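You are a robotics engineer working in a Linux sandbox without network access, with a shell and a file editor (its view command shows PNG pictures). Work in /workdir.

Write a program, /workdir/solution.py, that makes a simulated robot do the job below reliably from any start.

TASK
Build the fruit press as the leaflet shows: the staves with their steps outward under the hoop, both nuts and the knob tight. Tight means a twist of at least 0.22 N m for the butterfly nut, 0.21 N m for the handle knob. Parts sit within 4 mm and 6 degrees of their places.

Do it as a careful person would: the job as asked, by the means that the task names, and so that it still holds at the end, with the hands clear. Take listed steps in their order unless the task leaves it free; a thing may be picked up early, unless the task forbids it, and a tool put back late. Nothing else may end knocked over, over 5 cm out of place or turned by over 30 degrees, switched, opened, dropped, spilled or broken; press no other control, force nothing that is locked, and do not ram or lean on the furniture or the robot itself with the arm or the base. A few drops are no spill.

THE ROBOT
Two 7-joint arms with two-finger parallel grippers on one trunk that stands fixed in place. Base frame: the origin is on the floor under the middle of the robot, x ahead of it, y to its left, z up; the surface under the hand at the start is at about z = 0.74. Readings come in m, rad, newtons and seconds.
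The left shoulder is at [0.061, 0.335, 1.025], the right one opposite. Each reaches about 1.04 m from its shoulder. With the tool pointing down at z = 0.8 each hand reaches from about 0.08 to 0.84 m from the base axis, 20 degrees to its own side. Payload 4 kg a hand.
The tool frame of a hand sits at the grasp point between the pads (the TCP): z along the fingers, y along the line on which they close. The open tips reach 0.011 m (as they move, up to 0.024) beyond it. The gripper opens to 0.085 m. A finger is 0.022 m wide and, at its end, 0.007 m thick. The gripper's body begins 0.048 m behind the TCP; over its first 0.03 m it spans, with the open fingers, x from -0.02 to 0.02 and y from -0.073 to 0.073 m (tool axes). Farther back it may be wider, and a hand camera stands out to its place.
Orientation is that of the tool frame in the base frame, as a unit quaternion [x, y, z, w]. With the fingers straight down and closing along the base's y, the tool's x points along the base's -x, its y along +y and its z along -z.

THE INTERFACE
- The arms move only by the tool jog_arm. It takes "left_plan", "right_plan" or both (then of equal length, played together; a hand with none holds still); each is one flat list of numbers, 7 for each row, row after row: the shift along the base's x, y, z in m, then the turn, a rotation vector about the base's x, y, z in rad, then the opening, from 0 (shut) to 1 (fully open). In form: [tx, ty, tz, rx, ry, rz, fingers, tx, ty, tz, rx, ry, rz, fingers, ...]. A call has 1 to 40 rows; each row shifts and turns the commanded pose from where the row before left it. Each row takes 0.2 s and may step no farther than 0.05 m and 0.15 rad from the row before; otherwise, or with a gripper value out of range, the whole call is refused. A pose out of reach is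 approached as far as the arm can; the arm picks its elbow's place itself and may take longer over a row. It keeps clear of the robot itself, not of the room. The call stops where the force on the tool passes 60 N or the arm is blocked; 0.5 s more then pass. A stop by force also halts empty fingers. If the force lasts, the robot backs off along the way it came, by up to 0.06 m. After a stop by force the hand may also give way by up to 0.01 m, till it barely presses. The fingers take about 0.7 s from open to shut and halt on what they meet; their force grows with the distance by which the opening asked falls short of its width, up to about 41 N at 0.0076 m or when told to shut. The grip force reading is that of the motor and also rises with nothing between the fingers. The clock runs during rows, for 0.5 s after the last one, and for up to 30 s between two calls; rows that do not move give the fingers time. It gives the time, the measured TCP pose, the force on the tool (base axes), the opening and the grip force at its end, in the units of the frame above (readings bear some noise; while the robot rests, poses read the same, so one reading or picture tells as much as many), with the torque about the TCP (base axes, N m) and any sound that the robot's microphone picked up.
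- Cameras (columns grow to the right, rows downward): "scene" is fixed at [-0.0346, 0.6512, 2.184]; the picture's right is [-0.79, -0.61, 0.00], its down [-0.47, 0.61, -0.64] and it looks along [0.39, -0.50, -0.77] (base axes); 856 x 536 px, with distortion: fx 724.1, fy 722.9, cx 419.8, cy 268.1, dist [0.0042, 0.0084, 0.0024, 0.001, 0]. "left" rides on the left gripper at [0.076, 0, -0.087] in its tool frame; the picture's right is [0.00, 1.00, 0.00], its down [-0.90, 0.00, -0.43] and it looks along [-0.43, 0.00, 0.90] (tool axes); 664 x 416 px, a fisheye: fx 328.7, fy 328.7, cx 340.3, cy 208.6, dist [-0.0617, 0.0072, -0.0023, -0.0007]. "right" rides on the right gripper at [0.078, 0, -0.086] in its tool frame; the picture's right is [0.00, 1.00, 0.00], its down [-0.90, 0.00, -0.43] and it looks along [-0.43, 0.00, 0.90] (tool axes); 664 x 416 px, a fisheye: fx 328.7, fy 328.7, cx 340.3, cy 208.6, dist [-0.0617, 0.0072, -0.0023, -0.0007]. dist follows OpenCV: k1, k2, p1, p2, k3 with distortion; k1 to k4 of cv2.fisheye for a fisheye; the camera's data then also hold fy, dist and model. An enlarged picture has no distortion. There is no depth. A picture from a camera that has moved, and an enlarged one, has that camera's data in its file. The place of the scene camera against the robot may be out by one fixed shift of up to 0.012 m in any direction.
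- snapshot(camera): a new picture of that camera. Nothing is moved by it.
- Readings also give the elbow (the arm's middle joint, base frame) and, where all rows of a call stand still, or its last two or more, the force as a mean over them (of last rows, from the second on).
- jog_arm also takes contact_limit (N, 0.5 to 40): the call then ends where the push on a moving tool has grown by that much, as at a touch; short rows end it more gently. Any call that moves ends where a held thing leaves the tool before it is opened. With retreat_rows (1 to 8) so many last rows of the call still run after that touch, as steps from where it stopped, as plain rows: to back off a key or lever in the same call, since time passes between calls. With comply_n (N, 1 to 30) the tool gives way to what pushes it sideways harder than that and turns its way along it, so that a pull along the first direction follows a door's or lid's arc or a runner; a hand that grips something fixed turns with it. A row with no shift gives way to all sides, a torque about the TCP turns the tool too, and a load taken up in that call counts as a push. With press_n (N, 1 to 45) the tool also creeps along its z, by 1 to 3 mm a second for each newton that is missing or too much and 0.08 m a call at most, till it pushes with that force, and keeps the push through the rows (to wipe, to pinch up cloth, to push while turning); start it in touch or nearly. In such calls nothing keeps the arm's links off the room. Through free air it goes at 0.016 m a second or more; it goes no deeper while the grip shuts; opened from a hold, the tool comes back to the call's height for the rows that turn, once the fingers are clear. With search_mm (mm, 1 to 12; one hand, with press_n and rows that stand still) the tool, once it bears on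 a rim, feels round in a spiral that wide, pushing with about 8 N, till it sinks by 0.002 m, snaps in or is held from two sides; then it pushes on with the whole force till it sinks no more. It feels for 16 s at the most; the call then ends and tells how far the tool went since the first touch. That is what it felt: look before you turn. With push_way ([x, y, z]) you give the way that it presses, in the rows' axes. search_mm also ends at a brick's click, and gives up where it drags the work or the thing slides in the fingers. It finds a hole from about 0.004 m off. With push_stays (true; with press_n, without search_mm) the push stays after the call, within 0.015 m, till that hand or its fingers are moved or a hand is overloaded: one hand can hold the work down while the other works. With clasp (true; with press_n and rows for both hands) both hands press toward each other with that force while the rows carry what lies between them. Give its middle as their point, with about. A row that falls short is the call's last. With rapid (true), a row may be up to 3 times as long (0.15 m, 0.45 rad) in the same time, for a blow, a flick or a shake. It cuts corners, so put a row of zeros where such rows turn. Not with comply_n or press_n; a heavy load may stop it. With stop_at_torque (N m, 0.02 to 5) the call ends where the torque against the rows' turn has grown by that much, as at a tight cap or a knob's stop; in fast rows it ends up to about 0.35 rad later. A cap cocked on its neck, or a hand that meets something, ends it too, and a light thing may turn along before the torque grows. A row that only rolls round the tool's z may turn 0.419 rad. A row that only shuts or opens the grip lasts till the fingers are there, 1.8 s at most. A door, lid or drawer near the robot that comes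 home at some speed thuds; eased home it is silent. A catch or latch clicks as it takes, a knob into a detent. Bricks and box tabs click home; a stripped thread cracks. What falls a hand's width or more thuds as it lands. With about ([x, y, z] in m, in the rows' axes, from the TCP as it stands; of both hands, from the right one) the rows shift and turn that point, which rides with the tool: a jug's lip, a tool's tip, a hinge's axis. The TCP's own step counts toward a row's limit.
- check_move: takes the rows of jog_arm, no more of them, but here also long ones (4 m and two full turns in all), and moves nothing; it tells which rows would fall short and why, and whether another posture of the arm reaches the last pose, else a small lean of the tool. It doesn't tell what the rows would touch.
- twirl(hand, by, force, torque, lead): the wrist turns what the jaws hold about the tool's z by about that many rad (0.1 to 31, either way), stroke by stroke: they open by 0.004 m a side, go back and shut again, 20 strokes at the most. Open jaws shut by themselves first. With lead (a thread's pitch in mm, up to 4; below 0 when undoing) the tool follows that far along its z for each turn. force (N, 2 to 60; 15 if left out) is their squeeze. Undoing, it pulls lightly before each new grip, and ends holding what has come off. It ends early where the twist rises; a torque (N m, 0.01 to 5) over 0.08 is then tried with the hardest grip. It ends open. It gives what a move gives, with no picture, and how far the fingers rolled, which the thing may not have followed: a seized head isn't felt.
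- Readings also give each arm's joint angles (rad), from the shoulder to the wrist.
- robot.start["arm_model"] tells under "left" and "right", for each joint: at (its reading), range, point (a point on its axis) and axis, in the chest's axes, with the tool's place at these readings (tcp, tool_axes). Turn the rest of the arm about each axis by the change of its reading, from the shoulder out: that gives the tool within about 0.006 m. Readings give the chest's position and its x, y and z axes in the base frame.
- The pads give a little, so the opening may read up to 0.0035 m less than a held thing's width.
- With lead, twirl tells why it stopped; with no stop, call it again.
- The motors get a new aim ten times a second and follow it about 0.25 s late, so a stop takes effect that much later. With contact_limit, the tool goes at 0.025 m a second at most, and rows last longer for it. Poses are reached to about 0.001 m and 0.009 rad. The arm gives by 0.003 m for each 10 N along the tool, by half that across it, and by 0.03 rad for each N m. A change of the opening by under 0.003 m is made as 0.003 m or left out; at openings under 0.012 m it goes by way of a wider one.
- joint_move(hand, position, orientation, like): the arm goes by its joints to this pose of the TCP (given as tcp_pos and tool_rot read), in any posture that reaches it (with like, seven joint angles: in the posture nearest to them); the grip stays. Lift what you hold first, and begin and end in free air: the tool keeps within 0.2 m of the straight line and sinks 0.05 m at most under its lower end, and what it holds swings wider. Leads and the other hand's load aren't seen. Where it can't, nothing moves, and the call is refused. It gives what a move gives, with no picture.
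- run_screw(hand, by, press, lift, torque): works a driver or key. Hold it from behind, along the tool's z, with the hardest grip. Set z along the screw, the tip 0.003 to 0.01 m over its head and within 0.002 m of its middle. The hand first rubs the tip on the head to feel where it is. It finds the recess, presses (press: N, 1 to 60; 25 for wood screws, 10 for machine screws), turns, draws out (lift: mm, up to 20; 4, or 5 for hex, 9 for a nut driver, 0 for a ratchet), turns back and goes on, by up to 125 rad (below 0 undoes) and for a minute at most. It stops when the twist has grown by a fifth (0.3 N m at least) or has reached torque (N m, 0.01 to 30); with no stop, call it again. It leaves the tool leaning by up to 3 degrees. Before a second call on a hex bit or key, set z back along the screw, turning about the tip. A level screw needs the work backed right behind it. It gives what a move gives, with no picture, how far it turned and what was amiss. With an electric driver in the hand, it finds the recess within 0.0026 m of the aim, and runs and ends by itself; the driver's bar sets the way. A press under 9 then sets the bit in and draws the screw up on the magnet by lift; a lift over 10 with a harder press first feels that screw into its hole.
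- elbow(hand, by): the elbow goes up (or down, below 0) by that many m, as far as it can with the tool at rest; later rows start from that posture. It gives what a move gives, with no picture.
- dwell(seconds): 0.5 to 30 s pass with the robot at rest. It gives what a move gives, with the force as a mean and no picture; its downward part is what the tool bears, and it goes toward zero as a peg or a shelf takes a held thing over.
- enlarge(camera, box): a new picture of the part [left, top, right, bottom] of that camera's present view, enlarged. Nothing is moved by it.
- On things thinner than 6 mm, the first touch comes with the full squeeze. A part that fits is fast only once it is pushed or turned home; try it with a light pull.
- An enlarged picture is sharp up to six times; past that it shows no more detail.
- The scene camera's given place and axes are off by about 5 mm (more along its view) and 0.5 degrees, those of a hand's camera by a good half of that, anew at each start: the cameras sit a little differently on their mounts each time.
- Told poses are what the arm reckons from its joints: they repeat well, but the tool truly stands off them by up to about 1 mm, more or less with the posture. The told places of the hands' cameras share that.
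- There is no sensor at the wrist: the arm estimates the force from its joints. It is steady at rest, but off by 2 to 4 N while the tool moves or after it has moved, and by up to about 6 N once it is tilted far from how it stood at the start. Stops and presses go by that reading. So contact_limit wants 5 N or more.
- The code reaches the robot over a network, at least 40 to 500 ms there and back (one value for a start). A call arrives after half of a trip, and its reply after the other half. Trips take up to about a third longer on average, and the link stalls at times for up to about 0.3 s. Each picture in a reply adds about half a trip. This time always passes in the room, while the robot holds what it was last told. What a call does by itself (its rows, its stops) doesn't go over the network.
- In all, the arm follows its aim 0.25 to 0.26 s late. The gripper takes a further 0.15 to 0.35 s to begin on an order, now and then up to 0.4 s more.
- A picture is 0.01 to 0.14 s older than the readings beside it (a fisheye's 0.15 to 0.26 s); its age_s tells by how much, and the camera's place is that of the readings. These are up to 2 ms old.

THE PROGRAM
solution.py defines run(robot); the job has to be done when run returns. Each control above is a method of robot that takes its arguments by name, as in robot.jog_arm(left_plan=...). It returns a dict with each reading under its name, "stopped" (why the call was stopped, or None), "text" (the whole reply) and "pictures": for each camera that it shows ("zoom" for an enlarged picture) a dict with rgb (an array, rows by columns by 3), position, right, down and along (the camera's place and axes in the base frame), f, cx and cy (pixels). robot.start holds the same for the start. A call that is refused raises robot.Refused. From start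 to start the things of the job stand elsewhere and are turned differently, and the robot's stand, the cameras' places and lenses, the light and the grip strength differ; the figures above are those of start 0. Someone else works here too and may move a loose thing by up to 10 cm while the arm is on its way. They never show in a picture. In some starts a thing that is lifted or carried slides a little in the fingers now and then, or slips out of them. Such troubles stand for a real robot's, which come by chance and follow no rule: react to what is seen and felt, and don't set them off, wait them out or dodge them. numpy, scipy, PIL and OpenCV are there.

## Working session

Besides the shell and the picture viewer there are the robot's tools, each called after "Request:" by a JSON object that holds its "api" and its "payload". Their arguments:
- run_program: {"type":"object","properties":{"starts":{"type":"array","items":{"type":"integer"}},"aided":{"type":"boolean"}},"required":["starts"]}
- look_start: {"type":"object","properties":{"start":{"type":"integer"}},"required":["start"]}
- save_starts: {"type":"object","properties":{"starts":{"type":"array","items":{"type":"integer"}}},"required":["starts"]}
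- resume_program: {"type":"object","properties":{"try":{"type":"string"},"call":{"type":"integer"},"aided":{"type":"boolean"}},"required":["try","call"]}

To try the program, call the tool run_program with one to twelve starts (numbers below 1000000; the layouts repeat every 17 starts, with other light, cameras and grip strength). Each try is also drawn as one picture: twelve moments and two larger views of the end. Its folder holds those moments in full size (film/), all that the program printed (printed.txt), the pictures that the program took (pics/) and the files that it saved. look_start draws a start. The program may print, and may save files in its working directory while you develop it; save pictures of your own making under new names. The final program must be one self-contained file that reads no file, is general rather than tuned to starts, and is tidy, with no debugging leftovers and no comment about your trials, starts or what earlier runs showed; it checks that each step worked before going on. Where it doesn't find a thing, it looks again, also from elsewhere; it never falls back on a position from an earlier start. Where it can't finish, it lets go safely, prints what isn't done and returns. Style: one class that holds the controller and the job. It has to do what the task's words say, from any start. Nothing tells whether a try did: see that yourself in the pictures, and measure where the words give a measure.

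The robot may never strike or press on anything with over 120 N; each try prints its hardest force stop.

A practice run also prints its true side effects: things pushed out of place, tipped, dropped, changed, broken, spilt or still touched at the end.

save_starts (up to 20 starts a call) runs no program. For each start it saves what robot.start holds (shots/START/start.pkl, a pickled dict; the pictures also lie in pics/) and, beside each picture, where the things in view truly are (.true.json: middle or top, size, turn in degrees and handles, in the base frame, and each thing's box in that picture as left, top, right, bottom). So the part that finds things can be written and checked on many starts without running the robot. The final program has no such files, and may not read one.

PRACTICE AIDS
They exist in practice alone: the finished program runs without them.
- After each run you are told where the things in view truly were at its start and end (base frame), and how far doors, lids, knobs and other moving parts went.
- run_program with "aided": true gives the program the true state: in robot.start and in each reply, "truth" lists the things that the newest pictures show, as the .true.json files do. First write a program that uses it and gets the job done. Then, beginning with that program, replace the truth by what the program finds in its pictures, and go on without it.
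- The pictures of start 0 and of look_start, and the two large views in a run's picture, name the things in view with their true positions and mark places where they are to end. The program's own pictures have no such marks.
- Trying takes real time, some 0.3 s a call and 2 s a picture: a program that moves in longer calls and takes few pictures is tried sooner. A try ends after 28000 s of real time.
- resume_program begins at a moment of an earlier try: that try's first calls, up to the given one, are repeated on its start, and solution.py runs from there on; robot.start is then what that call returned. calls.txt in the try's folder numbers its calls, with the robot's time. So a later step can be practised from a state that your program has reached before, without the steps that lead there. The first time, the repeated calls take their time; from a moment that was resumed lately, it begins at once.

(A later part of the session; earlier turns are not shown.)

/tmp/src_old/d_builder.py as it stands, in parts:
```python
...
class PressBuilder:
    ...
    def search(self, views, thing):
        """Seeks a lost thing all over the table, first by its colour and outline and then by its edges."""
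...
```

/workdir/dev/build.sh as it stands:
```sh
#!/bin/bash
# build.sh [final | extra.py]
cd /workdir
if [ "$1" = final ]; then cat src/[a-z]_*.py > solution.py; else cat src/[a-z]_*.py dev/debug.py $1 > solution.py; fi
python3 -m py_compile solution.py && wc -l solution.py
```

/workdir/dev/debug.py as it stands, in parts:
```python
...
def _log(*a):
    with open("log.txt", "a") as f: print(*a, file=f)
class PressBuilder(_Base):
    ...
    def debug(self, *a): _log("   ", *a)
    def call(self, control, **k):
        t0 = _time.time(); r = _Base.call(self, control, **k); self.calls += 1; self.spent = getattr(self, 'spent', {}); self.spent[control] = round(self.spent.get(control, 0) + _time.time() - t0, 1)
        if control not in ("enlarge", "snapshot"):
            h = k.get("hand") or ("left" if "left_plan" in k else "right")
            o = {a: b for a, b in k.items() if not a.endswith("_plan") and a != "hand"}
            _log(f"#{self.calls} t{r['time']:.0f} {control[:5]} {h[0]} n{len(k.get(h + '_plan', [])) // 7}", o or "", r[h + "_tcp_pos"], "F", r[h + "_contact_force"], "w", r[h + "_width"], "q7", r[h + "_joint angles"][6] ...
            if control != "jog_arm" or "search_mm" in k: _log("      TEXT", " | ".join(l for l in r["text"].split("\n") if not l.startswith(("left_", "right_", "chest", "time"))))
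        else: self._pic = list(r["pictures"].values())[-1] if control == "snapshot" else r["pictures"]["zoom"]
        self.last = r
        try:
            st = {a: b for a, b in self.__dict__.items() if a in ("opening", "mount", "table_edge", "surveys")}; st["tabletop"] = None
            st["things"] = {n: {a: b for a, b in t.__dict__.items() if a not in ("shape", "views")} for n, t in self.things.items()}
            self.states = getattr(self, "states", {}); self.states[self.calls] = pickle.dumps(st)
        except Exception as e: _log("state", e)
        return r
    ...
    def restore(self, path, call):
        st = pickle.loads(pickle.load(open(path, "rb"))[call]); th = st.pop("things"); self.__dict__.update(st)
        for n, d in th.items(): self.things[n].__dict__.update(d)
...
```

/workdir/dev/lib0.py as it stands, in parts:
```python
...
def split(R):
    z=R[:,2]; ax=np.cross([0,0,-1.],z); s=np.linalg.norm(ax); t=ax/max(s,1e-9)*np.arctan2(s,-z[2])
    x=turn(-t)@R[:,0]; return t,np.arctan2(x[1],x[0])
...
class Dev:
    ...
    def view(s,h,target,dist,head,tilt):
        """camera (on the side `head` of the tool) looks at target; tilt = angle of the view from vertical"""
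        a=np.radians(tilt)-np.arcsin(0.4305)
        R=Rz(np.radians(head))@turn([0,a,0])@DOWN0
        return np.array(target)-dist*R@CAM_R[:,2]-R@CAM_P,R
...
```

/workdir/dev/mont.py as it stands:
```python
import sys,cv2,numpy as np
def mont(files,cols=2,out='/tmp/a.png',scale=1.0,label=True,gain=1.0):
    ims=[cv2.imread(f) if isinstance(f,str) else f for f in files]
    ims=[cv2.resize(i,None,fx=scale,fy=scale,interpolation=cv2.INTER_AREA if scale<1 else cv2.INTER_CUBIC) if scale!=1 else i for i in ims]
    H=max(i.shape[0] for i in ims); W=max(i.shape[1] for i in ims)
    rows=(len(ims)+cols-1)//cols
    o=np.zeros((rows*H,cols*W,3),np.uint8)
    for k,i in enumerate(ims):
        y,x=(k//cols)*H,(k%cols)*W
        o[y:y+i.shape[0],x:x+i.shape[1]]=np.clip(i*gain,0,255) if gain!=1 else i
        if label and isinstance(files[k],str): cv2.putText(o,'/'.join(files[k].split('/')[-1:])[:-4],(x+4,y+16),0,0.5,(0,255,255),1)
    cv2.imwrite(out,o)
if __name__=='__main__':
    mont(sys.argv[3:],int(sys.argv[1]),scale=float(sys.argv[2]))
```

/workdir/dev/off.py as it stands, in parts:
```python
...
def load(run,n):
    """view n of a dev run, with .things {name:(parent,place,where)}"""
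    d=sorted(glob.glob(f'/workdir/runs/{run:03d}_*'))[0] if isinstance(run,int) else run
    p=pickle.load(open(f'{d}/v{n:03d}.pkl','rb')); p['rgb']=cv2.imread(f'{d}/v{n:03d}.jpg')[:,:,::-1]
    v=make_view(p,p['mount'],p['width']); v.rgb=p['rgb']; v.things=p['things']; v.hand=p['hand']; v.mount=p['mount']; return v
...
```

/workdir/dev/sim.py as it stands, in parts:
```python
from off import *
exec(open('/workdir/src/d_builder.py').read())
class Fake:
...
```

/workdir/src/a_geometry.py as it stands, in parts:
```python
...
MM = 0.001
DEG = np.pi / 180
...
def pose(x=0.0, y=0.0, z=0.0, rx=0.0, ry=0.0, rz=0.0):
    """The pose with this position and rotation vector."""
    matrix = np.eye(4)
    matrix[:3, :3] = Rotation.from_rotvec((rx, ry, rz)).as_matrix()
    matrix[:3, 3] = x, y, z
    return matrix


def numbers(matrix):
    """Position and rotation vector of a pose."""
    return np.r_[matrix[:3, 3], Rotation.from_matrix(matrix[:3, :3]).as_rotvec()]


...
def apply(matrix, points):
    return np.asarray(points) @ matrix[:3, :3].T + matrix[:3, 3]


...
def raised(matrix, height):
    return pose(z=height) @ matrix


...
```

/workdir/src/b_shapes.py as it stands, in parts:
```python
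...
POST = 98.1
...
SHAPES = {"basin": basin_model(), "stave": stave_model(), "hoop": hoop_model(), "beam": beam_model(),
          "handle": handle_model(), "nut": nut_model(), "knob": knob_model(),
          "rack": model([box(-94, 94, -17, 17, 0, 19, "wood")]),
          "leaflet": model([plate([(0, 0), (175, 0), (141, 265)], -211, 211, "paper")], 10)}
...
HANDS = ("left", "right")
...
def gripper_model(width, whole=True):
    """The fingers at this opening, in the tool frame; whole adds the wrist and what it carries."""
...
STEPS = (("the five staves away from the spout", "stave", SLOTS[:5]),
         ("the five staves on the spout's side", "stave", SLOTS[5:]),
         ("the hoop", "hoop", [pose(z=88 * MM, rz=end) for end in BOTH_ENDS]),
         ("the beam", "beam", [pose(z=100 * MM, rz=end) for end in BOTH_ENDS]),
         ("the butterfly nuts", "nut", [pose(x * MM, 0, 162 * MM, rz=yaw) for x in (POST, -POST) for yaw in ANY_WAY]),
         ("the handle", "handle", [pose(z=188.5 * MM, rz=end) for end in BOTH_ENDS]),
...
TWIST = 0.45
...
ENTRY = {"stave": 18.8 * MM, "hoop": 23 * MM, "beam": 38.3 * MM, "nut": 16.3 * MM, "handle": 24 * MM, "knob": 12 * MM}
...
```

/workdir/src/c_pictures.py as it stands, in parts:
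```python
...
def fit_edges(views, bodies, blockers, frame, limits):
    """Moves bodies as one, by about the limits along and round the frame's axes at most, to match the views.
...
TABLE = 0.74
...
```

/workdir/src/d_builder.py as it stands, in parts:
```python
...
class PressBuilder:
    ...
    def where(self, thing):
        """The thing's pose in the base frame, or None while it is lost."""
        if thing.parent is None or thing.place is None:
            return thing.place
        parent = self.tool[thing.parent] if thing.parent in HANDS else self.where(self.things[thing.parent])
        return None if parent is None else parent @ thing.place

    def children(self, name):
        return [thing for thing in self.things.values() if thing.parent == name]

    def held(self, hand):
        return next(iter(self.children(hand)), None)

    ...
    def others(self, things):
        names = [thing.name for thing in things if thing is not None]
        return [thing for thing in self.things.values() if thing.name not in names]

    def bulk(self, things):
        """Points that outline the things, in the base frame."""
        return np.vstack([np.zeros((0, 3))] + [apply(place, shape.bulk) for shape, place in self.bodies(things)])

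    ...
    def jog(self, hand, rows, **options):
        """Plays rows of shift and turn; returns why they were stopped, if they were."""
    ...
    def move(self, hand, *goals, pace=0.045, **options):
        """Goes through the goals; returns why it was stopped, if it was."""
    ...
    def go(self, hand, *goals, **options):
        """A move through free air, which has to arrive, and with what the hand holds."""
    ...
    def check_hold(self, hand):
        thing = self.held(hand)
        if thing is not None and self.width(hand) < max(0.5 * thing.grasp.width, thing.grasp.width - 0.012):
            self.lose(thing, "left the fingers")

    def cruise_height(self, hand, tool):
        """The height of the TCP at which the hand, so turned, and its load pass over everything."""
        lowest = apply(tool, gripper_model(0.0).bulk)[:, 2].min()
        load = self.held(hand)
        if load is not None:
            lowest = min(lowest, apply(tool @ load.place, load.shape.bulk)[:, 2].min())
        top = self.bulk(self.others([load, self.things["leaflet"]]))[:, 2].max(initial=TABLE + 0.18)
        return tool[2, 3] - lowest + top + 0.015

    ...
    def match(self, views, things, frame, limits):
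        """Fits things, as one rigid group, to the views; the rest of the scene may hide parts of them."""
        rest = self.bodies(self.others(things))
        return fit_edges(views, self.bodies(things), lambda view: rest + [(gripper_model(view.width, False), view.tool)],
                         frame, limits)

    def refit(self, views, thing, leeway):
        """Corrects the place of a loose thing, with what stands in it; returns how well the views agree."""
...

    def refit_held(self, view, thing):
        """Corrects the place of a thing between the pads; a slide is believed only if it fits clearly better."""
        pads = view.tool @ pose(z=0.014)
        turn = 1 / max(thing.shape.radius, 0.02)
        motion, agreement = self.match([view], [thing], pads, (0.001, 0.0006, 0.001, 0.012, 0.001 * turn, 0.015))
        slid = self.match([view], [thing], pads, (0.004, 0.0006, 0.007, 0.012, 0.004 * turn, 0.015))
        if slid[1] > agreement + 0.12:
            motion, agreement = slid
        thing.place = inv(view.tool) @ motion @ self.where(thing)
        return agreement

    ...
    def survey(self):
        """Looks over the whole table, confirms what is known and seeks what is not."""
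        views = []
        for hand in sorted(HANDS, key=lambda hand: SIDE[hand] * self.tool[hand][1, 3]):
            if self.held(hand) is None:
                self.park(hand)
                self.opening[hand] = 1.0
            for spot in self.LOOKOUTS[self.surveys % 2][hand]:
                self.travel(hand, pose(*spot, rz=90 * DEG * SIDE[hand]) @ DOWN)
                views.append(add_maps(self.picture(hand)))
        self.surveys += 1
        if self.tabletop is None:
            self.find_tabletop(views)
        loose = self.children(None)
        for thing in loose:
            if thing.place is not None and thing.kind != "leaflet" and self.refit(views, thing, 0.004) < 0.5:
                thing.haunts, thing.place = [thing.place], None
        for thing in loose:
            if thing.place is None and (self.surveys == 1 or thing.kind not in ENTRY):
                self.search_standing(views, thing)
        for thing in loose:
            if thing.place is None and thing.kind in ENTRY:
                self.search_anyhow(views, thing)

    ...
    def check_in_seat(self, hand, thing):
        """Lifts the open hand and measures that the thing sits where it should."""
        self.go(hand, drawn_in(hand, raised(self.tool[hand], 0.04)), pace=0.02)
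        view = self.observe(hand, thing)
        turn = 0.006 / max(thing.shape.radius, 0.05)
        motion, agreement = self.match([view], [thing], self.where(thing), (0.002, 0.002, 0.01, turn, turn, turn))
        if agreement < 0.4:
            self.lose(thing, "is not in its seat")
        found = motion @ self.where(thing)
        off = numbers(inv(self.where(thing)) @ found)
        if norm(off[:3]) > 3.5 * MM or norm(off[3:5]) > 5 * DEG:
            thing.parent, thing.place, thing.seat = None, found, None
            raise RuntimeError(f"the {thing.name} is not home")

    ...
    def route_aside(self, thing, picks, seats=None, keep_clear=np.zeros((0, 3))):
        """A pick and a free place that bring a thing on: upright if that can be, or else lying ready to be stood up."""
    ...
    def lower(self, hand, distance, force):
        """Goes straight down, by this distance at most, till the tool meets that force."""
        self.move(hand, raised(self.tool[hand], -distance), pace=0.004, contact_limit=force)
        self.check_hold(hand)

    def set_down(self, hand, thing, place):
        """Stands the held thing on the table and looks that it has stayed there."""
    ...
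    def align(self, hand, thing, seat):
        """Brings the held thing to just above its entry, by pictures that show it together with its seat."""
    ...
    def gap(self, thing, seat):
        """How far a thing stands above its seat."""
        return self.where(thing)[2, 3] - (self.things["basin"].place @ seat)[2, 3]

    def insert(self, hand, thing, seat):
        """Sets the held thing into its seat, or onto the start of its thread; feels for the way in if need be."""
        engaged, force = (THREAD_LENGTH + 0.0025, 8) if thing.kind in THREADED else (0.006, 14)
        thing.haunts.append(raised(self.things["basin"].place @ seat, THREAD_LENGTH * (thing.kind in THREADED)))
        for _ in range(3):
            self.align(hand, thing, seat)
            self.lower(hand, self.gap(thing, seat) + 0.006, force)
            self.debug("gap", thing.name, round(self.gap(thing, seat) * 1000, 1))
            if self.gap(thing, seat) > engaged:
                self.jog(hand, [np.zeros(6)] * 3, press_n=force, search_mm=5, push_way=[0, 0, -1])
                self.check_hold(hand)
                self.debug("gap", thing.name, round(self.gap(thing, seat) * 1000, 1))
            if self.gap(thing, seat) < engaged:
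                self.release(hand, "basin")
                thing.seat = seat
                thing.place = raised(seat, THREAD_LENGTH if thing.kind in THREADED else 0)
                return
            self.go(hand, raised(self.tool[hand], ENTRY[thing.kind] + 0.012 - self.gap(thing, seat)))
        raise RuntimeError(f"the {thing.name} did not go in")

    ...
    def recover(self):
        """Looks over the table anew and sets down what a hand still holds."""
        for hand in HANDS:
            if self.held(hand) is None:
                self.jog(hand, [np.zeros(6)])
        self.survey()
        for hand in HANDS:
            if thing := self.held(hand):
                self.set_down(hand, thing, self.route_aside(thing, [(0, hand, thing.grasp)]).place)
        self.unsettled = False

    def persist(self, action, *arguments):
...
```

View /tmp/a.png

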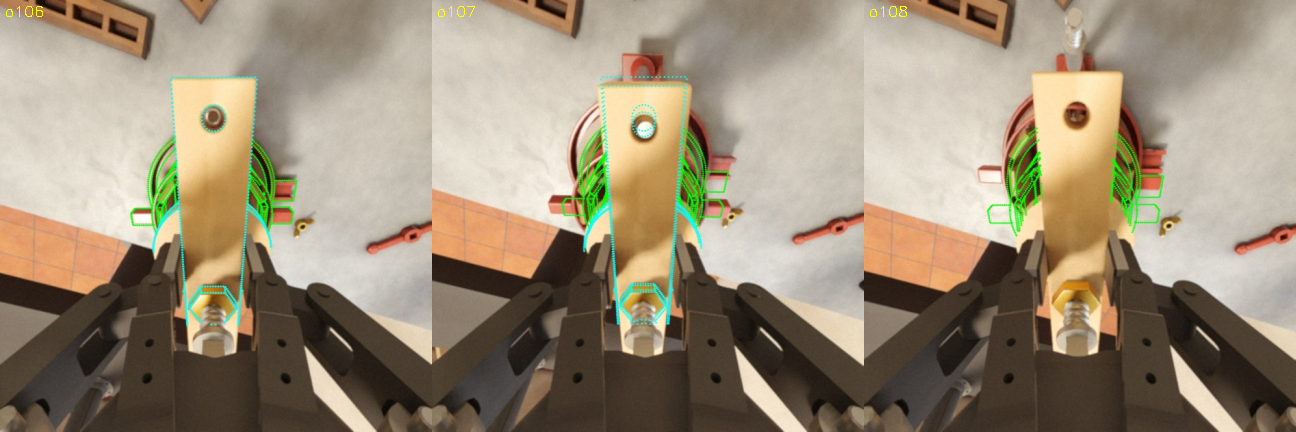

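```bash
cd /workdir/runs && for d in 021_* 022_* 024_*; do python3 - $d <<'EOF'
import sys,re
L=open(sys.argv[1]+'/log.txt').read().split('\n')
i=[k for k,l in enumerate(L) if 'FIT beam' in l]
if not i: sys.exit()
out=[L[i[-1]].split()[2][0]]
for l in L[i[-1]+1:]:
    if 'FIT' in l or 'SETBACK' in l: break
    m=re.search(r'fit (basin\+1[12]) .* d \[(.*)\]',l)
    if m: v=list(map(float,m[2].split())); out.append(f"B({v[0]:.1f},{v[1]:.1f},{v[5]:.0f})")
    m=re.search(r'align \[(.*)\]',l)
    if m: v=list(map(float,m[1].split())); out.append(f"al({v[0]:.1f},{v[1]:.1f}|{v[3]:.0f},{v[4]:.0f},{v[5]:.0f})")
    if l.startswith('    gap'): out.append('GAP'+l.split()[-1])
    if 'first touch' in l: out.append(re.search(r'touch: (\[.*?\])',l)[1])
    m=re.search(r'fit beam\+0 .* d \[(.*)\]',l)
    if m: last=m[1]
print(sys.argv[1][4:],' '.join(out),'| seat',' '.join(last.split()))
EOF
done
```

```text
start17 r B(-0.1,0.3,3) B(0.0,0.2,0) al(-0.0,0.9|7,0,-2) GAP-0.6 B(0.4,0.0,-2) | seat 0.3 0.2 0. 2.2 -1.1 -1.1
start25 r B(-0.6,-0.4,-2) B(-0.1,0.2,-4) al(-0.4,0.0|-6,1,2) GAP-1.3 B(-0.1,0.2,3) | seat 0.1 0.3 -0.1 5.3 -2.6 0.3
start30 r B(-1.3,-0.4,6) B(-0.3,0.1,0) al(0.4,-0.8|-8,-2,2) GAP-0.7 B(0.1,-0.2,-6) | seat -0. 0.1 -0.1 0.5 1. -0.4
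start35 r B(-0.6,-1.2,2) B(0.4,0.5,4) al(0.5,0.0|-1,2,-8) GAP-0.7 B(-0.1,0.2,-0) | seat -0.1 -0. -0.1 -0.3 1.7 0.2
start36 r B(0.8,0.2,-6) B(0.0,-0.1,-3) al(0.3,-0.7|-6,1,-0) GAP0.2 B(0.3,0.1,0) | seat 0.2 0. 0.1 1. -3.2 0.3
start37 r B(0.6,0.5,6) B(-0.3,-0.1,1) al(0.0,-0.1|-2,-5,2) GAP-1.0 B(0.3,0.1,0) | seat -0.4 -0.1 -0.1 -2. 2.8 0.4
start38 r B(-0.1,0.6,5) B(0.0,0.4,3) al(-0.0,0.4|1,-2,1) GAP-0.4 B(-0.0,-0.4,-4) | seat -0.1 -0. -0. -0.3 1.2 -0.1
start39 r B(0.2,-0.6,-0) B(0.1,-0.2,-0) al(-0.7,-0.2|4,7,-1) GAP-1.1 B(-0.0,0.1,0) | seat -0.1 0.2 -0.1 3.5 0.2 0.1
start40 r B(-0.4,1.4,-9) B(-0.1,-0.1,-2) al(-0.1,0.0|-2,4,4) GAP-0.8 B(-0.1,0.5,3) | seat -0.2 -0. -0.2 -0.6 -0.4 0.
start41 r B(0.1,0.5,-4) B(-0.4,-0.3,-2) al(-0.1,0.1|5,3,-1) GAP29.4 [-0.0009, -0.0005, -0.0164] GAP-0.1 B(0.3,-0.3,3) | seat -0.5 0.2 -0.3 0.6 -2.8 0.6
start43 r B(-0.9,-0.9,-1) B(-0.1,0.1,-0) al(-0.7,0.1|-5,1,-4) GAP-0.6 B(0.4,0.1,1) | seat 0.6 -0. 0.4 0.1 3.1 0.4
start44 r B(1.4,0.7,0) B(-0.2,0.1,-3) al(-0.4,0.1|3,-2,2) GAP36.8 [-0.0004, -0.0027, -0.0314] GAP0.7 B(0.7,-0.2,-10) | seat -0.2 0. -0.2 -0.1 -0.1 -0.8
start46 r B(-0.7,0.9,7) B(0.0,0.2,1) al(-0.5,0.1|-2,2,-6) GAP30.0 [0.0002, -0.0008, -0.0311] GAP-0.7 B(0.3,-0.3,-6) | seat 0. 0.1 -0. 2.4 0.6 -0.3
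start48 r B(0.1,-0.1,1) B(0.2,-0.0,2) al(-0.1,-0.6|-0,0,-2) GAP-0.3 B(-0.1,-0.1,-2) | seat -0.2 0.1 0. 1.4 3.4 0.3
start0 r B(0.5,-1.0,7) B(0.0,0.2,0) al(-0.3,0.4|-3,4,-9) GAP37.5 [0.0005, -0.001, -0.0121] GAP27.7 B(0.1,-1.0,-1) al(-5.0,0.4|4,82,14) B(1.6,1.1,6) | seat -2.2 -0.1 4.3 0. 4.5 -0.
start13 r B(-0.1,0.4,4) B(-0.1,0.3,-0) al(-0.4,0.7|2,-11,-3) B(-0.1,0.1,-0) al(-0.6,-0.1|-4,-6,-4) GAP34.0 [-0.0006, -0.0007, -0.0348] GAP-0.3 B(-0.0,-0.4,-2) | seat -0.5 0.2 -0.3 2.7 -3.9 -0.
start45 r B(0.8,0.3,4) B(-0.5,-0.1,1) al(-0.4,-0.1|-2,0,-7) GAP-0.7 B(0.2,-0.1,-1) | seat 0.4 0. -0.1 0.3 -4.8 0.2
start9 r B(-0.3,-0.2,-7) B(-0.4,-0.0,-11) al(-0.8,0.1|1,18,13) B(-0.2,0.3,-5) al(0.4,-0.4|0,13,2) B(0.4,0.2,1) al(0.4,0.0|-2,-3,1) GAP-0.9 B(-0.1,0.2,7) | seat 0.2 0.1 -0.3 0.4 2.8 0.8
```

```bash
cd /workdir/dev && cat > x1.py <<'EOF'
from off import *
import re
for d in sorted(glob.glob('/workdir/runs/02[124]_*')):
    L=open(d+'/log.txt').read().split('\n')
    i=[k for k,l in enumerate(L) if 'FIT beam' in l]
    if not i: continue
    hv=[int(re.search(r'v(\d+)',l)[1]) for l in L[:i[0]] if 'fit hoop' in l][-1]
    bv=[]
    for l in L[i[-1]+1:]:
        if 'FIT' in l or 'SETBACK' in l or l.startswith('    gap'): break
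        if 'fit basin' in l: bv.append(int(re.search(r'v(\d+)',l)[1]))
    def fit(v,names,frame,lim,th):
        B=[(SHAPES[n.split()[0]],th[n]) for n in names]; R=[(SHAPES[n.split()[0]],p) for n,p in th.items() if n not in names and p is not None]+[(gripper_model(v.width,False),v.tool)]
        return fit_edges([v],B,lambda _:R,frame,lim)
    v=load(d,hv); th={n:t[2] for n,t in v.things.items()}; st=[n for n in th if n.startswith('stave')]
    lim=(.006,.006,.002,.004,.004,.04)
    m,a=fit(v,['basin']+st,th['basin'],lim,th); B=m@th['basin']
    m2,a2=fit(v,['hoop'],th['hoop'],(.002,.002,.004,.03,.03,.07),th); H=m2@th['hoop']
    rel=numbers(inv(B@v.things['hoop'][1])@H)*1000
    out=f"{d[-7:]} hoop rel {np.round(rel,1)}"
    Hrel=inv(B)@H
    for n in bv[:2]:
        w=load(d,n); t={k:x[2] for k,x in w.things.items()}
        for k in st: t[k]=B@w.things[k][1]
        t['basin']=B
        r=[]
        for mode in (0,1):
            t['hoop']=B@(Hrel if mode else w.things['hoop'][1])
            m,a=fit(w,['basin','hoop']+st,B,lim,t); r.append(numbers(inv(B)@m@B)[5]*1000)
        out+=f" | {r[0]:.1f} -> {r[1]:.1f}"
    print(out,flush=True)
EOF
python3 x1.py
```

```text
start17 hoop rel [-0.4  0.4  0.5  1.8  1.3  7.3] | 2.0 -> 8.8 | 2.0 -> 6.4
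start25 hoop rel [-0.   0.  -1.4  1.1  0.6  8.3] | -2.8 -> -2.0 | -3.5 -> -2.0
start30 hoop rel [-0.1  0.2 -0.2 -0.3 -1.5  2.3] | 7.1 -> 6.0 | 7.0 -> 5.7
start35 hoop rel [ -0.8  -0.3  -2.3  -0.5   2.6 -10. ] | 2.3 -> -0.2 | 4.4 -> 3.4
start36 hoop rel [ 1.1 -0.3  0.8 -3.1 -5.9  3.8] | -6.1 -> -7.7 | -3.5 -> -7.0
start37 hoop rel [ 1.7 -0.  -1.9  0.9 -5.3  8.4] | 5.6 -> 8.8 | 2.2 -> 3.3
start38 hoop rel [-0.5 -0.1  0.3 -1.2  3.  -2.7] | 6.4 -> 8.4 | 6.7 -> 8.6
start39 hoop rel [ 0.1  0.  -2.2  2.2  0.5  0.8] | -0.7 -> -6.4 | -0.4 -> -1.1
start40 hoop rel [-0.4 -0.4  0.3  0.1  0.3  1.5] | -8.8 -> -6.7 | -9.4 -> -7.3
start41 hoop rel [ -1.1  -0.6  -1.5  -0.    4.4 -11.7] | -4.0 -> -2.2 | -4.9 -> -4.9
start43 hoop rel [ -0.3   0.1  -3.2   1.    2.9 -23.2] | -2.7 -> -1.1 | -1.0 -> -0.4
start44 hoop rel [ 0.8  0.2 -2.9 -0.2 -3.1 10.3] | 0.1 -> -0.7 | -1.9 -> -0.5
start46 hoop rel [ 1.2 -0.3 -1.8  0.3 -4.2  7. ] | 7.5 -> 5.0 | 5.5 -> 4.7
start48 hoop rel [-1.   0.5 -0.2 -1.4  2.4  6.7] | 0.7 -> -2.9 | 0.2 -> -4.0
_start0 hoop rel [ -0.1  -0.   -0.8   1.1   0.7 -11.3] | 6.8 -> 6.5 | 6.6 -> 8.4
start13 hoop rel [ -0.   -0.3  -2.6   0.9   1.6 -16.5] | 4.6 -> 4.1 | 3.9 -> 5.1
start45 hoop rel [ -0.3  -0.5  -2.2  -0.1   1.5 -13.6] | 3.7 -> 8.1 | 5.0 -> 6.1
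_start9 hoop rel [-0.4  0.1 -2.7  0.2  1.2 13.9] | -9.2 -> -7.1 | -9.2 -> -7.8
```

```bash
cd /workdir/runs/024_start9 && awk '/FIT hoop/{p=1} /FIT beam/{p=0} p' log.txt | grep -v "jog_a l n[0-9][0-9] \|jog_a r n[0-9][0-9]  " | cut -c1-150 | head -90
```

```text
    FIT hoop right 0.25
#239 t453 jog_a r n2  [0.5998, -0.4798, 1.0504] F [-0.3, 0.9, -0.8] w 0.085 q7 -1.274 el 1.37 
    v77 fit hoop+0 ag 0.93 n 227 d [-0.6  1.5 -1.3 -0.   0.   9.4]
#242 t462 jog_a r n7  [0.3988, 0.1776, 0.8646] F [1.2, 0.5, -1.2] w 0.0316 q7 0.094 el 1.27 
    v78 fit hoop+0 ag 0.96 n 183 d [ 0.3 -0.4 -1.2  0.   0.   1. ]
#244 t465 jog_a r n6  [0.3981, 0.1775, 0.8002] F [1.2, 0.2, -0.1] w 0.0316 q7 0.068 el 1.25 
    v79 fit hoop+0 ag 0.99 n 169 d [-0.5  0.2 -0.6 -0.   0.  -0.1]
#246 t467 jog_a r n3 {'contact_limit': 12} [0.3987, 0.1778, 0.7653] F [0.4, 0.0, -0.3] w 0.0316 q7 0.051 el 1.23 
#247 t469 jog_a r n1  [0.3988, 0.1779, 0.7656] F [0.7, -0.6, 1.4] w 0.014 q7 0.051 el 1.23 
#248 t470 jog_a r n2  [0.3986, 0.1774, 0.7838] F [0.3, 0.7, -2.5] w 0.014 q7 0.061 el 1.24 
    v80 fit basin+10 ag 0.75 n 2158 d [-0.3  0.3 -0.2 -0.3  0.2  0.8]
    v80 fit hoop+0 ag 0.15 n 161 d [ 0.  -0.   0.  -0.2  0.1  0.8]
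    v80 fit hoop+0 ag 0.89 n 167 d [ -1.4   0.    5.2  -0.2 -17.1   0.8]
#251 t478 jog_a r n7  [0.4297, -0.0035, 0.8943] F [1.0, 1.2, -2.0] w 0.014 q7 -1.049 el 1.37 
    v81 fit basin+10 ag 0.70 n 2053 d [ 0.3  0.3 -0.   0.   0.3 -0.1]
    v81 fit hoop+0 ag 0.94 n 167 d [-0.  -0.   0.  -0.1 -0.4  0.4]
    v81 fit hoop+0 ag 0.89 n 167 d [ 0.  -0.  -0.  -0.1 -1.4  0.4]
    align [ 0.4  0.7  9.2  0.5 -0.2 -1.1]
#253 t480 jog_a r n2  [0.4308, -0.0042, 0.8851] F [0.8, 0.6, -2.5] w 0.014 q7 -1.051 el 1.37 
#254 t482 jog_a r n11 {'contact_limit': 14} [0.4312, -0.004, 0.855] F [0.8, -0.3, 2.1] w 0.014 q7 -1.093 el 1.36 
    gap hoop -3.6
#255 t484 jog_a r n1  [0.431, -0.0042, 0.8552] F [0.5, 0.3, 0.1] w 0.0257 q7 -1.091 el 1.36 
#256 t486 jog_a r n5  [0.4307, -0.0039, 0.894] F [0.5, -0.1, -1.5] w 0.0257 q7 -1.059 el 1.37 
    v82 fit basin+11 ag 0.55 n 1992 d [ 0.1 -0.3 -0.7  0.3 -0.4  0. ]
    v82 fit hoop+0 ag 0.66 n 175 d [-0.3 -0.3 -3.8 -1.8  3.7 -3.5]
    SETBACK the hoop is not home
#258 t487 jog_a l n1  [0.4203, 0.4795, 1.0808] F [-0.6, -0.6, -0.5] w 0.0179 q7 -1.052 el 1.44 
#259 t488 jog_a r n1  [0.4307, -0.004, 0.8937] F [0.5, 0.3, -1.5] w 0.0257 q7 -1.059 el 1.37 
#267 t505 jog_a l n3  [0.42, 0.4803, 1.0796] F [1.1, -1.3, 0.2] w 0.0179 q7 -1.035 el 1.44 
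SURVEY edge 0.278 {'leaflet': [0.753, 0.007, 0.047], 'basin': [0.504, -0.015, -1.703], 'beam': [0.729, -0.324, 0.545], 'rack 1': [0.685, 0.254, 1.346]
    FIT hoop left 0.27
#274 t519 jog_a l n2  [0.4503, 0.4703, 1.0806] F [1.1, -0.8, -0.9] w 0.085 q7 -1.112 el 1.43 
    v89 fit hoop+0 ag 0.89 n 185 d [ 0.4 -0.7  1.3 -2.9  0.2 -1.7]
#277 t526 jog_a l n6  [0.431, -0.0034, 0.8886] F [-1.5, 0.3, 0.1] w 0.0316 q7 -0.658 el 1.37 
    v90 fit hoop+0 ag 0.94 n 169 d [-0.3  0.   0.7 -5.3  1.1 -1.7]
#279 t529 jog_a l n3 {'contact_limit': 12} [0.4308, -0.0033, 0.8531] F [0.4, -2.0, 1.7] w 0.0316 q7 -0.667 el 1.36 
#280 t530 jog_a l n1  [0.4309, -0.0033, 0.8533] F [0.6, -1.4, 1.1] w 0.014 q7 -0.667 el 1.36 
#281 t532 jog_a l n2  [0.4315, -0.0029, 0.8712] F [-0.2, -0.7, -1.6] w 0.014 q7 -0.658 el 1.36 
    v91 fit basin+10 ag 0.69 n 1940 d [ -0.3  -0.7   0.    0.4   0.  -13.3]
    v91 fit hoop+0 ag 0.95 n 163 d [ 0.2 -0.   0.2  0.1 -0.6 -0.3]
    v91 fit hoop+0 ag 0.94 n 163 d [ 0.2 -0.   0.2  0.1 -0.7 -0.3]
    align [ -0.   -2.2  -9.3  -5.9 -10.9  -9.9]
#283 t533 jog_a l n2  [0.4292, -0.0026, 0.8813] F [-0.1, 0.2, -4.4] w 0.014 q7 -0.654 el 1.37 
    v92 fit basin+10 ag 0.68 n 1995 d [-0.2  0.4 -0.1  0.2  0.1  0.2]
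    v92 fit hoop+0 ag 0.94 n 161 d [ 0.  -0.   0.  -0.1 -0.1  0.2]
    v92 fit hoop+0 ag 0.94 n 161 d [ 0.1 -0.  -0.  -0.1 -0.8  0.2]
    align [ 0.1  0.2  0.7 -5.3  3.6 -2.1]
#285 t535 jog_a l n2  [0.4292, -0.0028, 0.8811] F [0.1, 0.3, -4.5] w 0.014 q7 -0.654 el 1.37 
#286 t536 jog_a l n2  [0.4287, -0.0042, 0.8806] F [0.7, -1.6, -1.5] w 0.014 q7 -0.656 el 1.37 
    gap hoop -0.1
#288 t541 jog_a l n1  [0.4301, -0.0053, 0.8538] F [-0.9, -2.6, -0.1] w 0.0257 q7 -0.668 el 1.36 
#289 t542 jog_a l n5  [0.4291, -0.0045, 0.8889] F [-1.4, -1.1, -0.4] w 0.0257 q7 -0.661 el 1.37 
    v93 fit basin+11 ag 0.57 n 2038 d [ 0.1 -0.3  0.2  0.5 -0.   0.7]
    v93 fit hoop+0 ag 0.69 n 171 d [-1.2 -0.2 -3.7 -3.8  8.5  9.7]
    SETBACK the hoop is not home
#291 t544 jog_a l n1  [0.4291, -0.0045, 0.8886] F [-1.5, -1.0, -0.2] w 0.0257 q7 -0.661 el 1.37 
#292 t545 jog_a r n1  [0.4499, -0.4998, 1.0802] F [0.4, 0.5, -0.8] w 0.0846 q7 -1.131 el 1.43 
#300 t562 jog_a r n3  [0.4194, -0.4796, 1.0801] F [0.9, 0.7, 0.8] w 0.0846 q7 -1.154 el 1.44 
SURVEY edge 0.278 {'leaflet': [0.753, 0.007, 0.047], 'basin': [0.504, -0.015, -1.702], 'beam': [0.729, -0.324, 0.548], 'rack 1': [0.685, 0.254, 1.348]
    FIT hoop left 0.28
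#307 t575 jog_a l n2  [0.6005, 0.4207, 1.0499] F [-0.2, -0.8, 0.1] w 0.0846 q7 -1.26 el 1.37 
    v100 fit hoop+0 ag 0.81 n 183 d [-0.4 -0.2  0.5  5.   1.8 -4.4]
#310 t582 jog_a l n6  [0.4307, -0.0056, 0.8897] F [2.8, -1.4, -0.9] w 0.0316 q7 -0.621 el 1.37 
    v101 fit hoop+0 ag 0.97 n 169 d [ 0.1 -0.1  0.4  1.5 -1.4  1.3]
#312 t585 jog_a l n3 {'contact_limit': 12} [0.4319, -0.0045, 0.8549] F [0.4, -2.6, 0.3] w 0.0312 q7 -0.628 el 1.36 
#313 t586 jog_a l n1  [0.4319, -0.0046, 0.8551] F [0.7, -2.6, 0.6] w 0.014 q7 -0.63 el 1.36 
#314 t588 jog_a l n2  [0.431, -0.0049, 0.8733] F [1.4, -1.7, -2.8] w 0.014 q7 -0.625 el 1.36 
    v102 fit basin+10 ag 0.69 n 1916 d [ -0.5   0.1   0.    0.6   0.1 -12.5]
    v102 fit hoop+0 ag 0.92 n 163 d [ 0.4 -0.  -0.1  0.   1.5  0.1]
    v102 fit hoop+0 ag 0.93 n 163 d [ 0.4 -0.  -0.1 -0.   1.5  0.1]
    align [-1.1 -1.3 -9.  16.9 14.8  7.5]
#316 t589 jog_a l n2  [0.4297, -0.0032, 0.8809] F [1.5, -1.0, -4.3] w 0.014 q7 -0.642 el 1.37 
    v103 fit basin+10 ag 0.71 n 2005 d [ 0.2 -0.5  0.1  0.3  0.1 -0.8]
    v103 fit hoop+0 ag 0.93 n 162 d [ 0.   0.   0.   0.1  0.1 -0. ]
    v103 fit hoop+0 ag 0.93 n 162 d [ 0.1  0.  -0.   0.1 -0.3 -0. ]
    align [-0.  -0.1  0.4 -6.2 -0.2  0. ]
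#318 t591 jog_a l n2  [0.4297, -0.0031, 0.881] F [0.2, -0.7, -3.0] w 0.014 q7 -0.639 el 1.37 
#319 t592 jog_a l n2  [0.4297, -0.0031, 0.881] F [0.3, -0.8, -3.2] w 0.014 q7 -0.639 el 1.37 
#320 t593 jog_a l n2  [0.4288, -0.0039, 0.8812] F [2.0, -0.4, -2.2] w 0.014 q7 -0.642 el 1.37 
    gap hoop 0.9
#322 t598 jog_a l n1  [0.4301, -0.005, 0.855] F [0.0, -0.3, -1.2] w 0.0257 q7 -0.648 el 1.36 
#323 t600 jog_a l n5  [0.429, -0.0037, 0.8888] F [0.2, -1.4, 0.1] w 0.0257 q7 -0.641 el 1.37 
    v104 fit basin+11 ag 0.59 n 2036 d [ 0.4  0.3  0.   0.5 -0.1 -0.7]
    v104 fit hoop+0 ag 0.94 n 169 d [-1.3 -0.3 -0.6 -8.2 11.2  3.2]
```

```bash
cd /workdir && python3 dev/mont.py 2 0.9 runs/024_start9/o082.jpg runs/024_start9/o104.jpg
```

```text
(no output)
```

View /tmp/a.png

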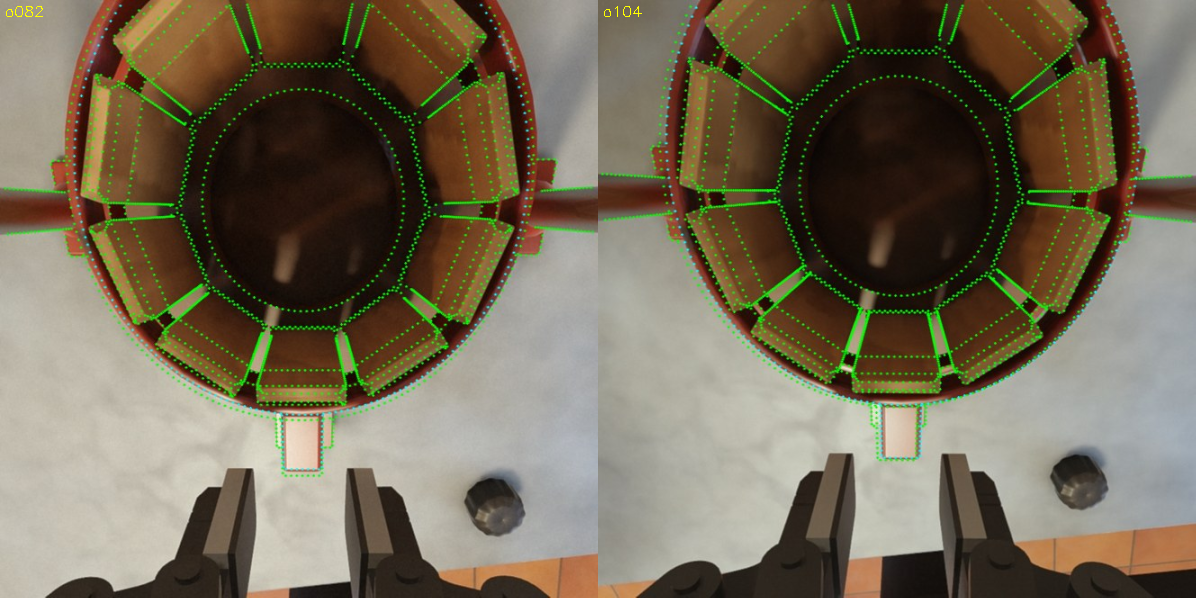

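```bash
cd /workdir
python3 - <<'EOF'
p='/workdir/src/d_builder.py'; s=open(p).read()
def rep(a,b):
    global s
    assert s.count(a)==1,(s.count(a),a); s=s.replace(a,b)
rep('''        top = self.bulk(self.others([load, self.things["leaflet"]]))[:, 2].max(initial=TABLE + 0.18)
''','''        standing = self.bulk(self.others([*map(self.held, HANDS), self.things["leaflet"]]))
        top = standing[:, 2].max(initial=TABLE + (0.225 if self.things["basin"].place is None else 0))
''')
rep('''    def refit_held(self, view, thing):
        """Corrects the place of a thing between the pads; a slide is believed only if it fits clearly better."""
        pads = view.tool @ pose(z=0.014)
        turn = 1 / max(thing.shape.radius, 0.02)
        motion, agreement = self.match([view], [thing], pads, (0.001, 0.0006, 0.001, 0.012, 0.001 * turn, 0.015))
        slid = self.match([view], [thing], pads, (0.004, 0.0006, 0.007, 0.012, 0.004 * turn, 0.015))
        if slid[1] > agreement + 0.12:
            motion, agreement = slid
        thing.place''','''    def match_warily(self, view, thing, frame, narrow, wide):
        """Fits a thing within narrow limits; a fit within the wide ones is believed only if it is clearly better."""
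        near, far = (self.match([view], [thing], frame, limits) for limits in (narrow, wide))
        return far if far[1] > near[1] + 0.12 else near

    def refit_held(self, view, thing):
        """Corrects the place of a thing between the pads, where it may have slid or swung."""
        turn = 1 / max(thing.shape.radius, 0.02)
        motion, agreement = self.match_warily(view, thing, view.tool @ pose(z=0.014),
                                              (0.001, 0.0006, 0.001, 0.012, 0.001 * turn, 0.015),
                                              (0.004, 0.0006, 0.007, 0.012, 0.007 * turn, 0.015))
        thing.place''')
rep('''        loose = self.children(None)
        for thing in loose:
            if thing.place is not None and thing.kind != "leaflet" and self.refit(views, thing, 0.004) < 0.5:
                thing.haunts, thing.place = [thing.place], None
''','''        loose = self.children(None)
        if any(map(self.held, HANDS)):
            loose = [self.things["basin"]]
        for thing in loose:
            if thing.place is not None and thing.kind != "leaflet" and self.refit(views, thing, 0.004) < 0.5:
                thing.haunts, thing.place = [thing.place], None
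''')
rep('''        """Looks over the whole table, confirms what is known and seeks what is not."""''',
'''        """Looks over the whole table, confirms what is known and seeks what is not; past a load, only the basin."""''')
rep('''        turn = 0.006 / max(thing.shape.radius, 0.05)
        motion, agreement = self.match([view], [thing], self.where(thing), (0.002, 0.002, 0.01, turn, turn, turn))
''','''        turns = np.full(3, 0.002 / max(thing.shape.radius, 0.05))
        motion, agreement = self.match_warily(view, thing, self.where(thing), (0.001, 0.001, 0.001, *turns),
                                              (0.002, 0.002, 0.01, *3 * turns))
''')
rep('''        if norm(off[:3]) > 3.5 * MM or norm(off[3:5]) > 5 * DEG:
''','''        if norm((*off[:2], max(off[2], 0))) > 3.2 * MM or norm(off[3:5]) > 5 * DEG:
''')
rep('''    def insert(self, hand, thing, seat):
''','''    def jiggle(self, hand, beam, seat):
        """Rests the beam on its studs and swings it about the one in sight, so that the hidden one finds its hole."""
        resting = raised(self.tool[hand], ENTRY["beam"] - 0.0035 - self.gap(beam, seat))
        holes = apply(self.where(beam), [(POST * MM, 0, 0), (-POST * MM, 0, 0)])
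        pivot = holes[np.argmax(holes @ resting[:3, 0])]
        swings = [pose(*pivot, rz=angle) @ pose(*-pivot) @ resting for angle in (0, 0.018, -0.018, 0.008, -0.006, 0)]
        self.move(hand, *swings, pace=0.001)
        self.check_hold(hand)

    def insert(self, hand, thing, seat):
''')
rep('''            self.align(hand, thing, seat)
            self.lower(hand, self.gap(thing, seat) + 0.006, force)
            self.debug("gap", thing.name, round(self.gap(thing, seat) * 1000, 1))
            if self.gap(thing, seat) > engaged:
''','''            self.align(hand, thing, seat)
            if thing.kind == "beam":
                self.jiggle(hand, thing, seat)
            self.lower(hand, self.gap(thing, seat) + 0.006, force)
            self.debug("gap", thing.name, round(self.gap(thing, seat) * 1000, 1))
            if self.gap(thing, seat) > engaged and thing.kind != "beam":
''')
rep('''        """Looks over the table anew and sets down what a hand still holds."""
        for hand in HANDS:
            if self.held(hand) is None:
                self.jog(hand, [np.zeros(6)])
        self.survey()
        for hand in HANDS:
            if thing := self.held(hand):
                self.set_down(hand, thing, self.route_aside(thing, [(0, hand, thing.grasp)]).place)
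        self.unsettled = False
''','''        """Sets down what a hand still holds, and looks over the table anew."""
        for hand in HANDS:
            self.jog(hand, [np.zeros(6)])
            self.check_hold(hand)
            if thing := self.held(hand):
                self.survey()
                self.set_down(hand, thing, self.route_aside(thing, [(0, hand, thing.grasp)]).place)
        self.survey()
        self.unsettled = False
''')
open(p,'w').write(s)
p='/workdir/dev/debug.py'; s=open(p).read()
rep('''"F", r[h + "_contact_force"], "w"''','''"F", r[h + "_contact_force"], *(["M", r[h + "_moment"]] if getattr(self, "moments", 0) else []), "w"''')
open(p,'w').write(s)
EOF
cat > dev/x.py <<'EOF'
def MAIN(b):
    b.restore("/workdir/runs/024_start0/states.pkl", 346); b.moments = 1
    hand = "right"; beam = b.things["beam"]
    seat = min(STEPS[3][2], key=lambda s: norm(numbers(inv(b.things["basin"].place @ s) @ b.where(beam))[3:]))
    for yaw, dx, dy in ((0, 0, 0), (12, 0, 0), (-12, 0, 0), (20, 0, 0), (-20, 0, 0), (0, 1.2, 0), (0, -1.2, 0), (0, 0, 1.2), (0, 0, -1.2), (-30, 0, 0), (30, 0, 0), (0, 0, 3)):
        _log("TRIAL", yaw, dx, dy)
        b.align(hand, beam, seat)
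        holes = apply(b.where(beam), [(POST * MM, 0, 0), (-POST * MM, 0, 0)]); pivot = holes[np.argmax(holes @ b.tool[hand][:3, 0])]
        if yaw or dx or dy: b.go(hand, pose(*pivot, rz=yaw * MM) @ pose(*-pivot) @ b.tool[hand] @ pose(dx * MM, dy * MM))
        b.jiggle(hand, beam, seat)
        b.lower(hand, b.gap(beam, seat) + 0.006, 14)
        _log("RESULT", yaw, dx, dy, round(b.gap(beam, seat) * 1000, 1))
        b.go(hand, raised(b.tool[hand], ENTRY["beam"] + 0.012 - b.gap(beam, seat)), pace=0.01)
EOF
dev/build.sh dev/x.py
```

```text
1593 solution.py
```

Request:
{"api": "resume_program", "payload": {"try": "024_start0", "call": 346}}

```text
start 0: the program ran to its end; ended at 839 s after 80 calls; force stops 0; side effects: press head is still touched; press stave does not stay where it was left; press stave does not stay where it was left; press stave does not stay where it was left; press stave does not stay where it was left; press hoop does not stay where it was left; picture: runs/025_start0/film.png
truly, at the start (base frame, m): press basin middle [0.688, -0.178, 0.829], turned 15.0 degrees; stave middle [0.64, 0.198, 0.796], turned 92.0 degrees; stave middle [0.641, 0.162, 0.796], turned 92.0 degrees; stave middle [0.643, 0.126, 0.796], turned 92.0 degrees; stave middle [0.644, 0.09, 0.796], turned 92.0 degrees; stave middle [0.645, 0.054, 0.796], turned 92.0 degrees; stave middle [0.759, 0.131, 0.796], turned 68.0 degrees; stave middle [0.746, 0.097, 0.796], turned 68.0 degrees; stave middle [0.732, 0.064, 0.796], turned 68.0 degrees; stave middle [0.719, 0.031, 0.796], turned 68.0 degrees; stave middle [0.705, -0.003, 0.796], turned 68.0 degrees; hoop middle [0.491, 0.076, 0.748], turned 110.0 degrees; press beam middle [0.738, -0.487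, 0.796], turned 110.0 degrees; press handle middle [0.547, -0.416, 0.746], turned 138.0 degrees; butterfly nut middle [0.503, -0.245, 0.75], turned -18.0 degrees; butterfly nut middle [0.604, -0.573, 0.75], turned -132.0 degrees
truly, at the end (base frame, m): press basin middle [0.531, -0.118, 0.852], turned 11.0 degrees; stave middle [0.478, -0.094, 0.817], turned 83.0 degrees; stave middle [0.485, -0.127, 0.815], turned 119.0 degrees; stave middle [0.586, -0.107, 0.832], turned -97.0 degrees; stave middle [0.509, -0.151, 0.818], turned 155.0 degrees; stave middle [0.543, -0.155, 0.822], turned -169.0 degrees; stave middle [0.572, -0.139, 0.828], turned -133.0 degrees; stave middle [0.555, -0.051, 0.831], turned -25.0 degrees; stave middle [0.58, -0.074, 0.833], turned -61.0 degrees; stave middle [0.522, -0.047, 0.826], turned 11.0 degrees; stave middle [0.492, -0.063, 0.821], turned 47.0 degrees; hoop middle [0.528, -0.103, 0.861], turned 11.0 degrees; press beam middle [0.507, -0.092, 0.949], turned 22.0 degrees; press handle middle [0.547, -0.416, 0.746], turned 138.0 degrees; butterfly nut middle [0.503, -0.245, 0.75], turned -18.0 degrees; butterfly nut middle [0.604, -0.573, 0.75], turned -132.0 degrees
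in go
    raise RuntimeError(f"the {hand} hand fell short")
RuntimeError: the right hand fell short
```

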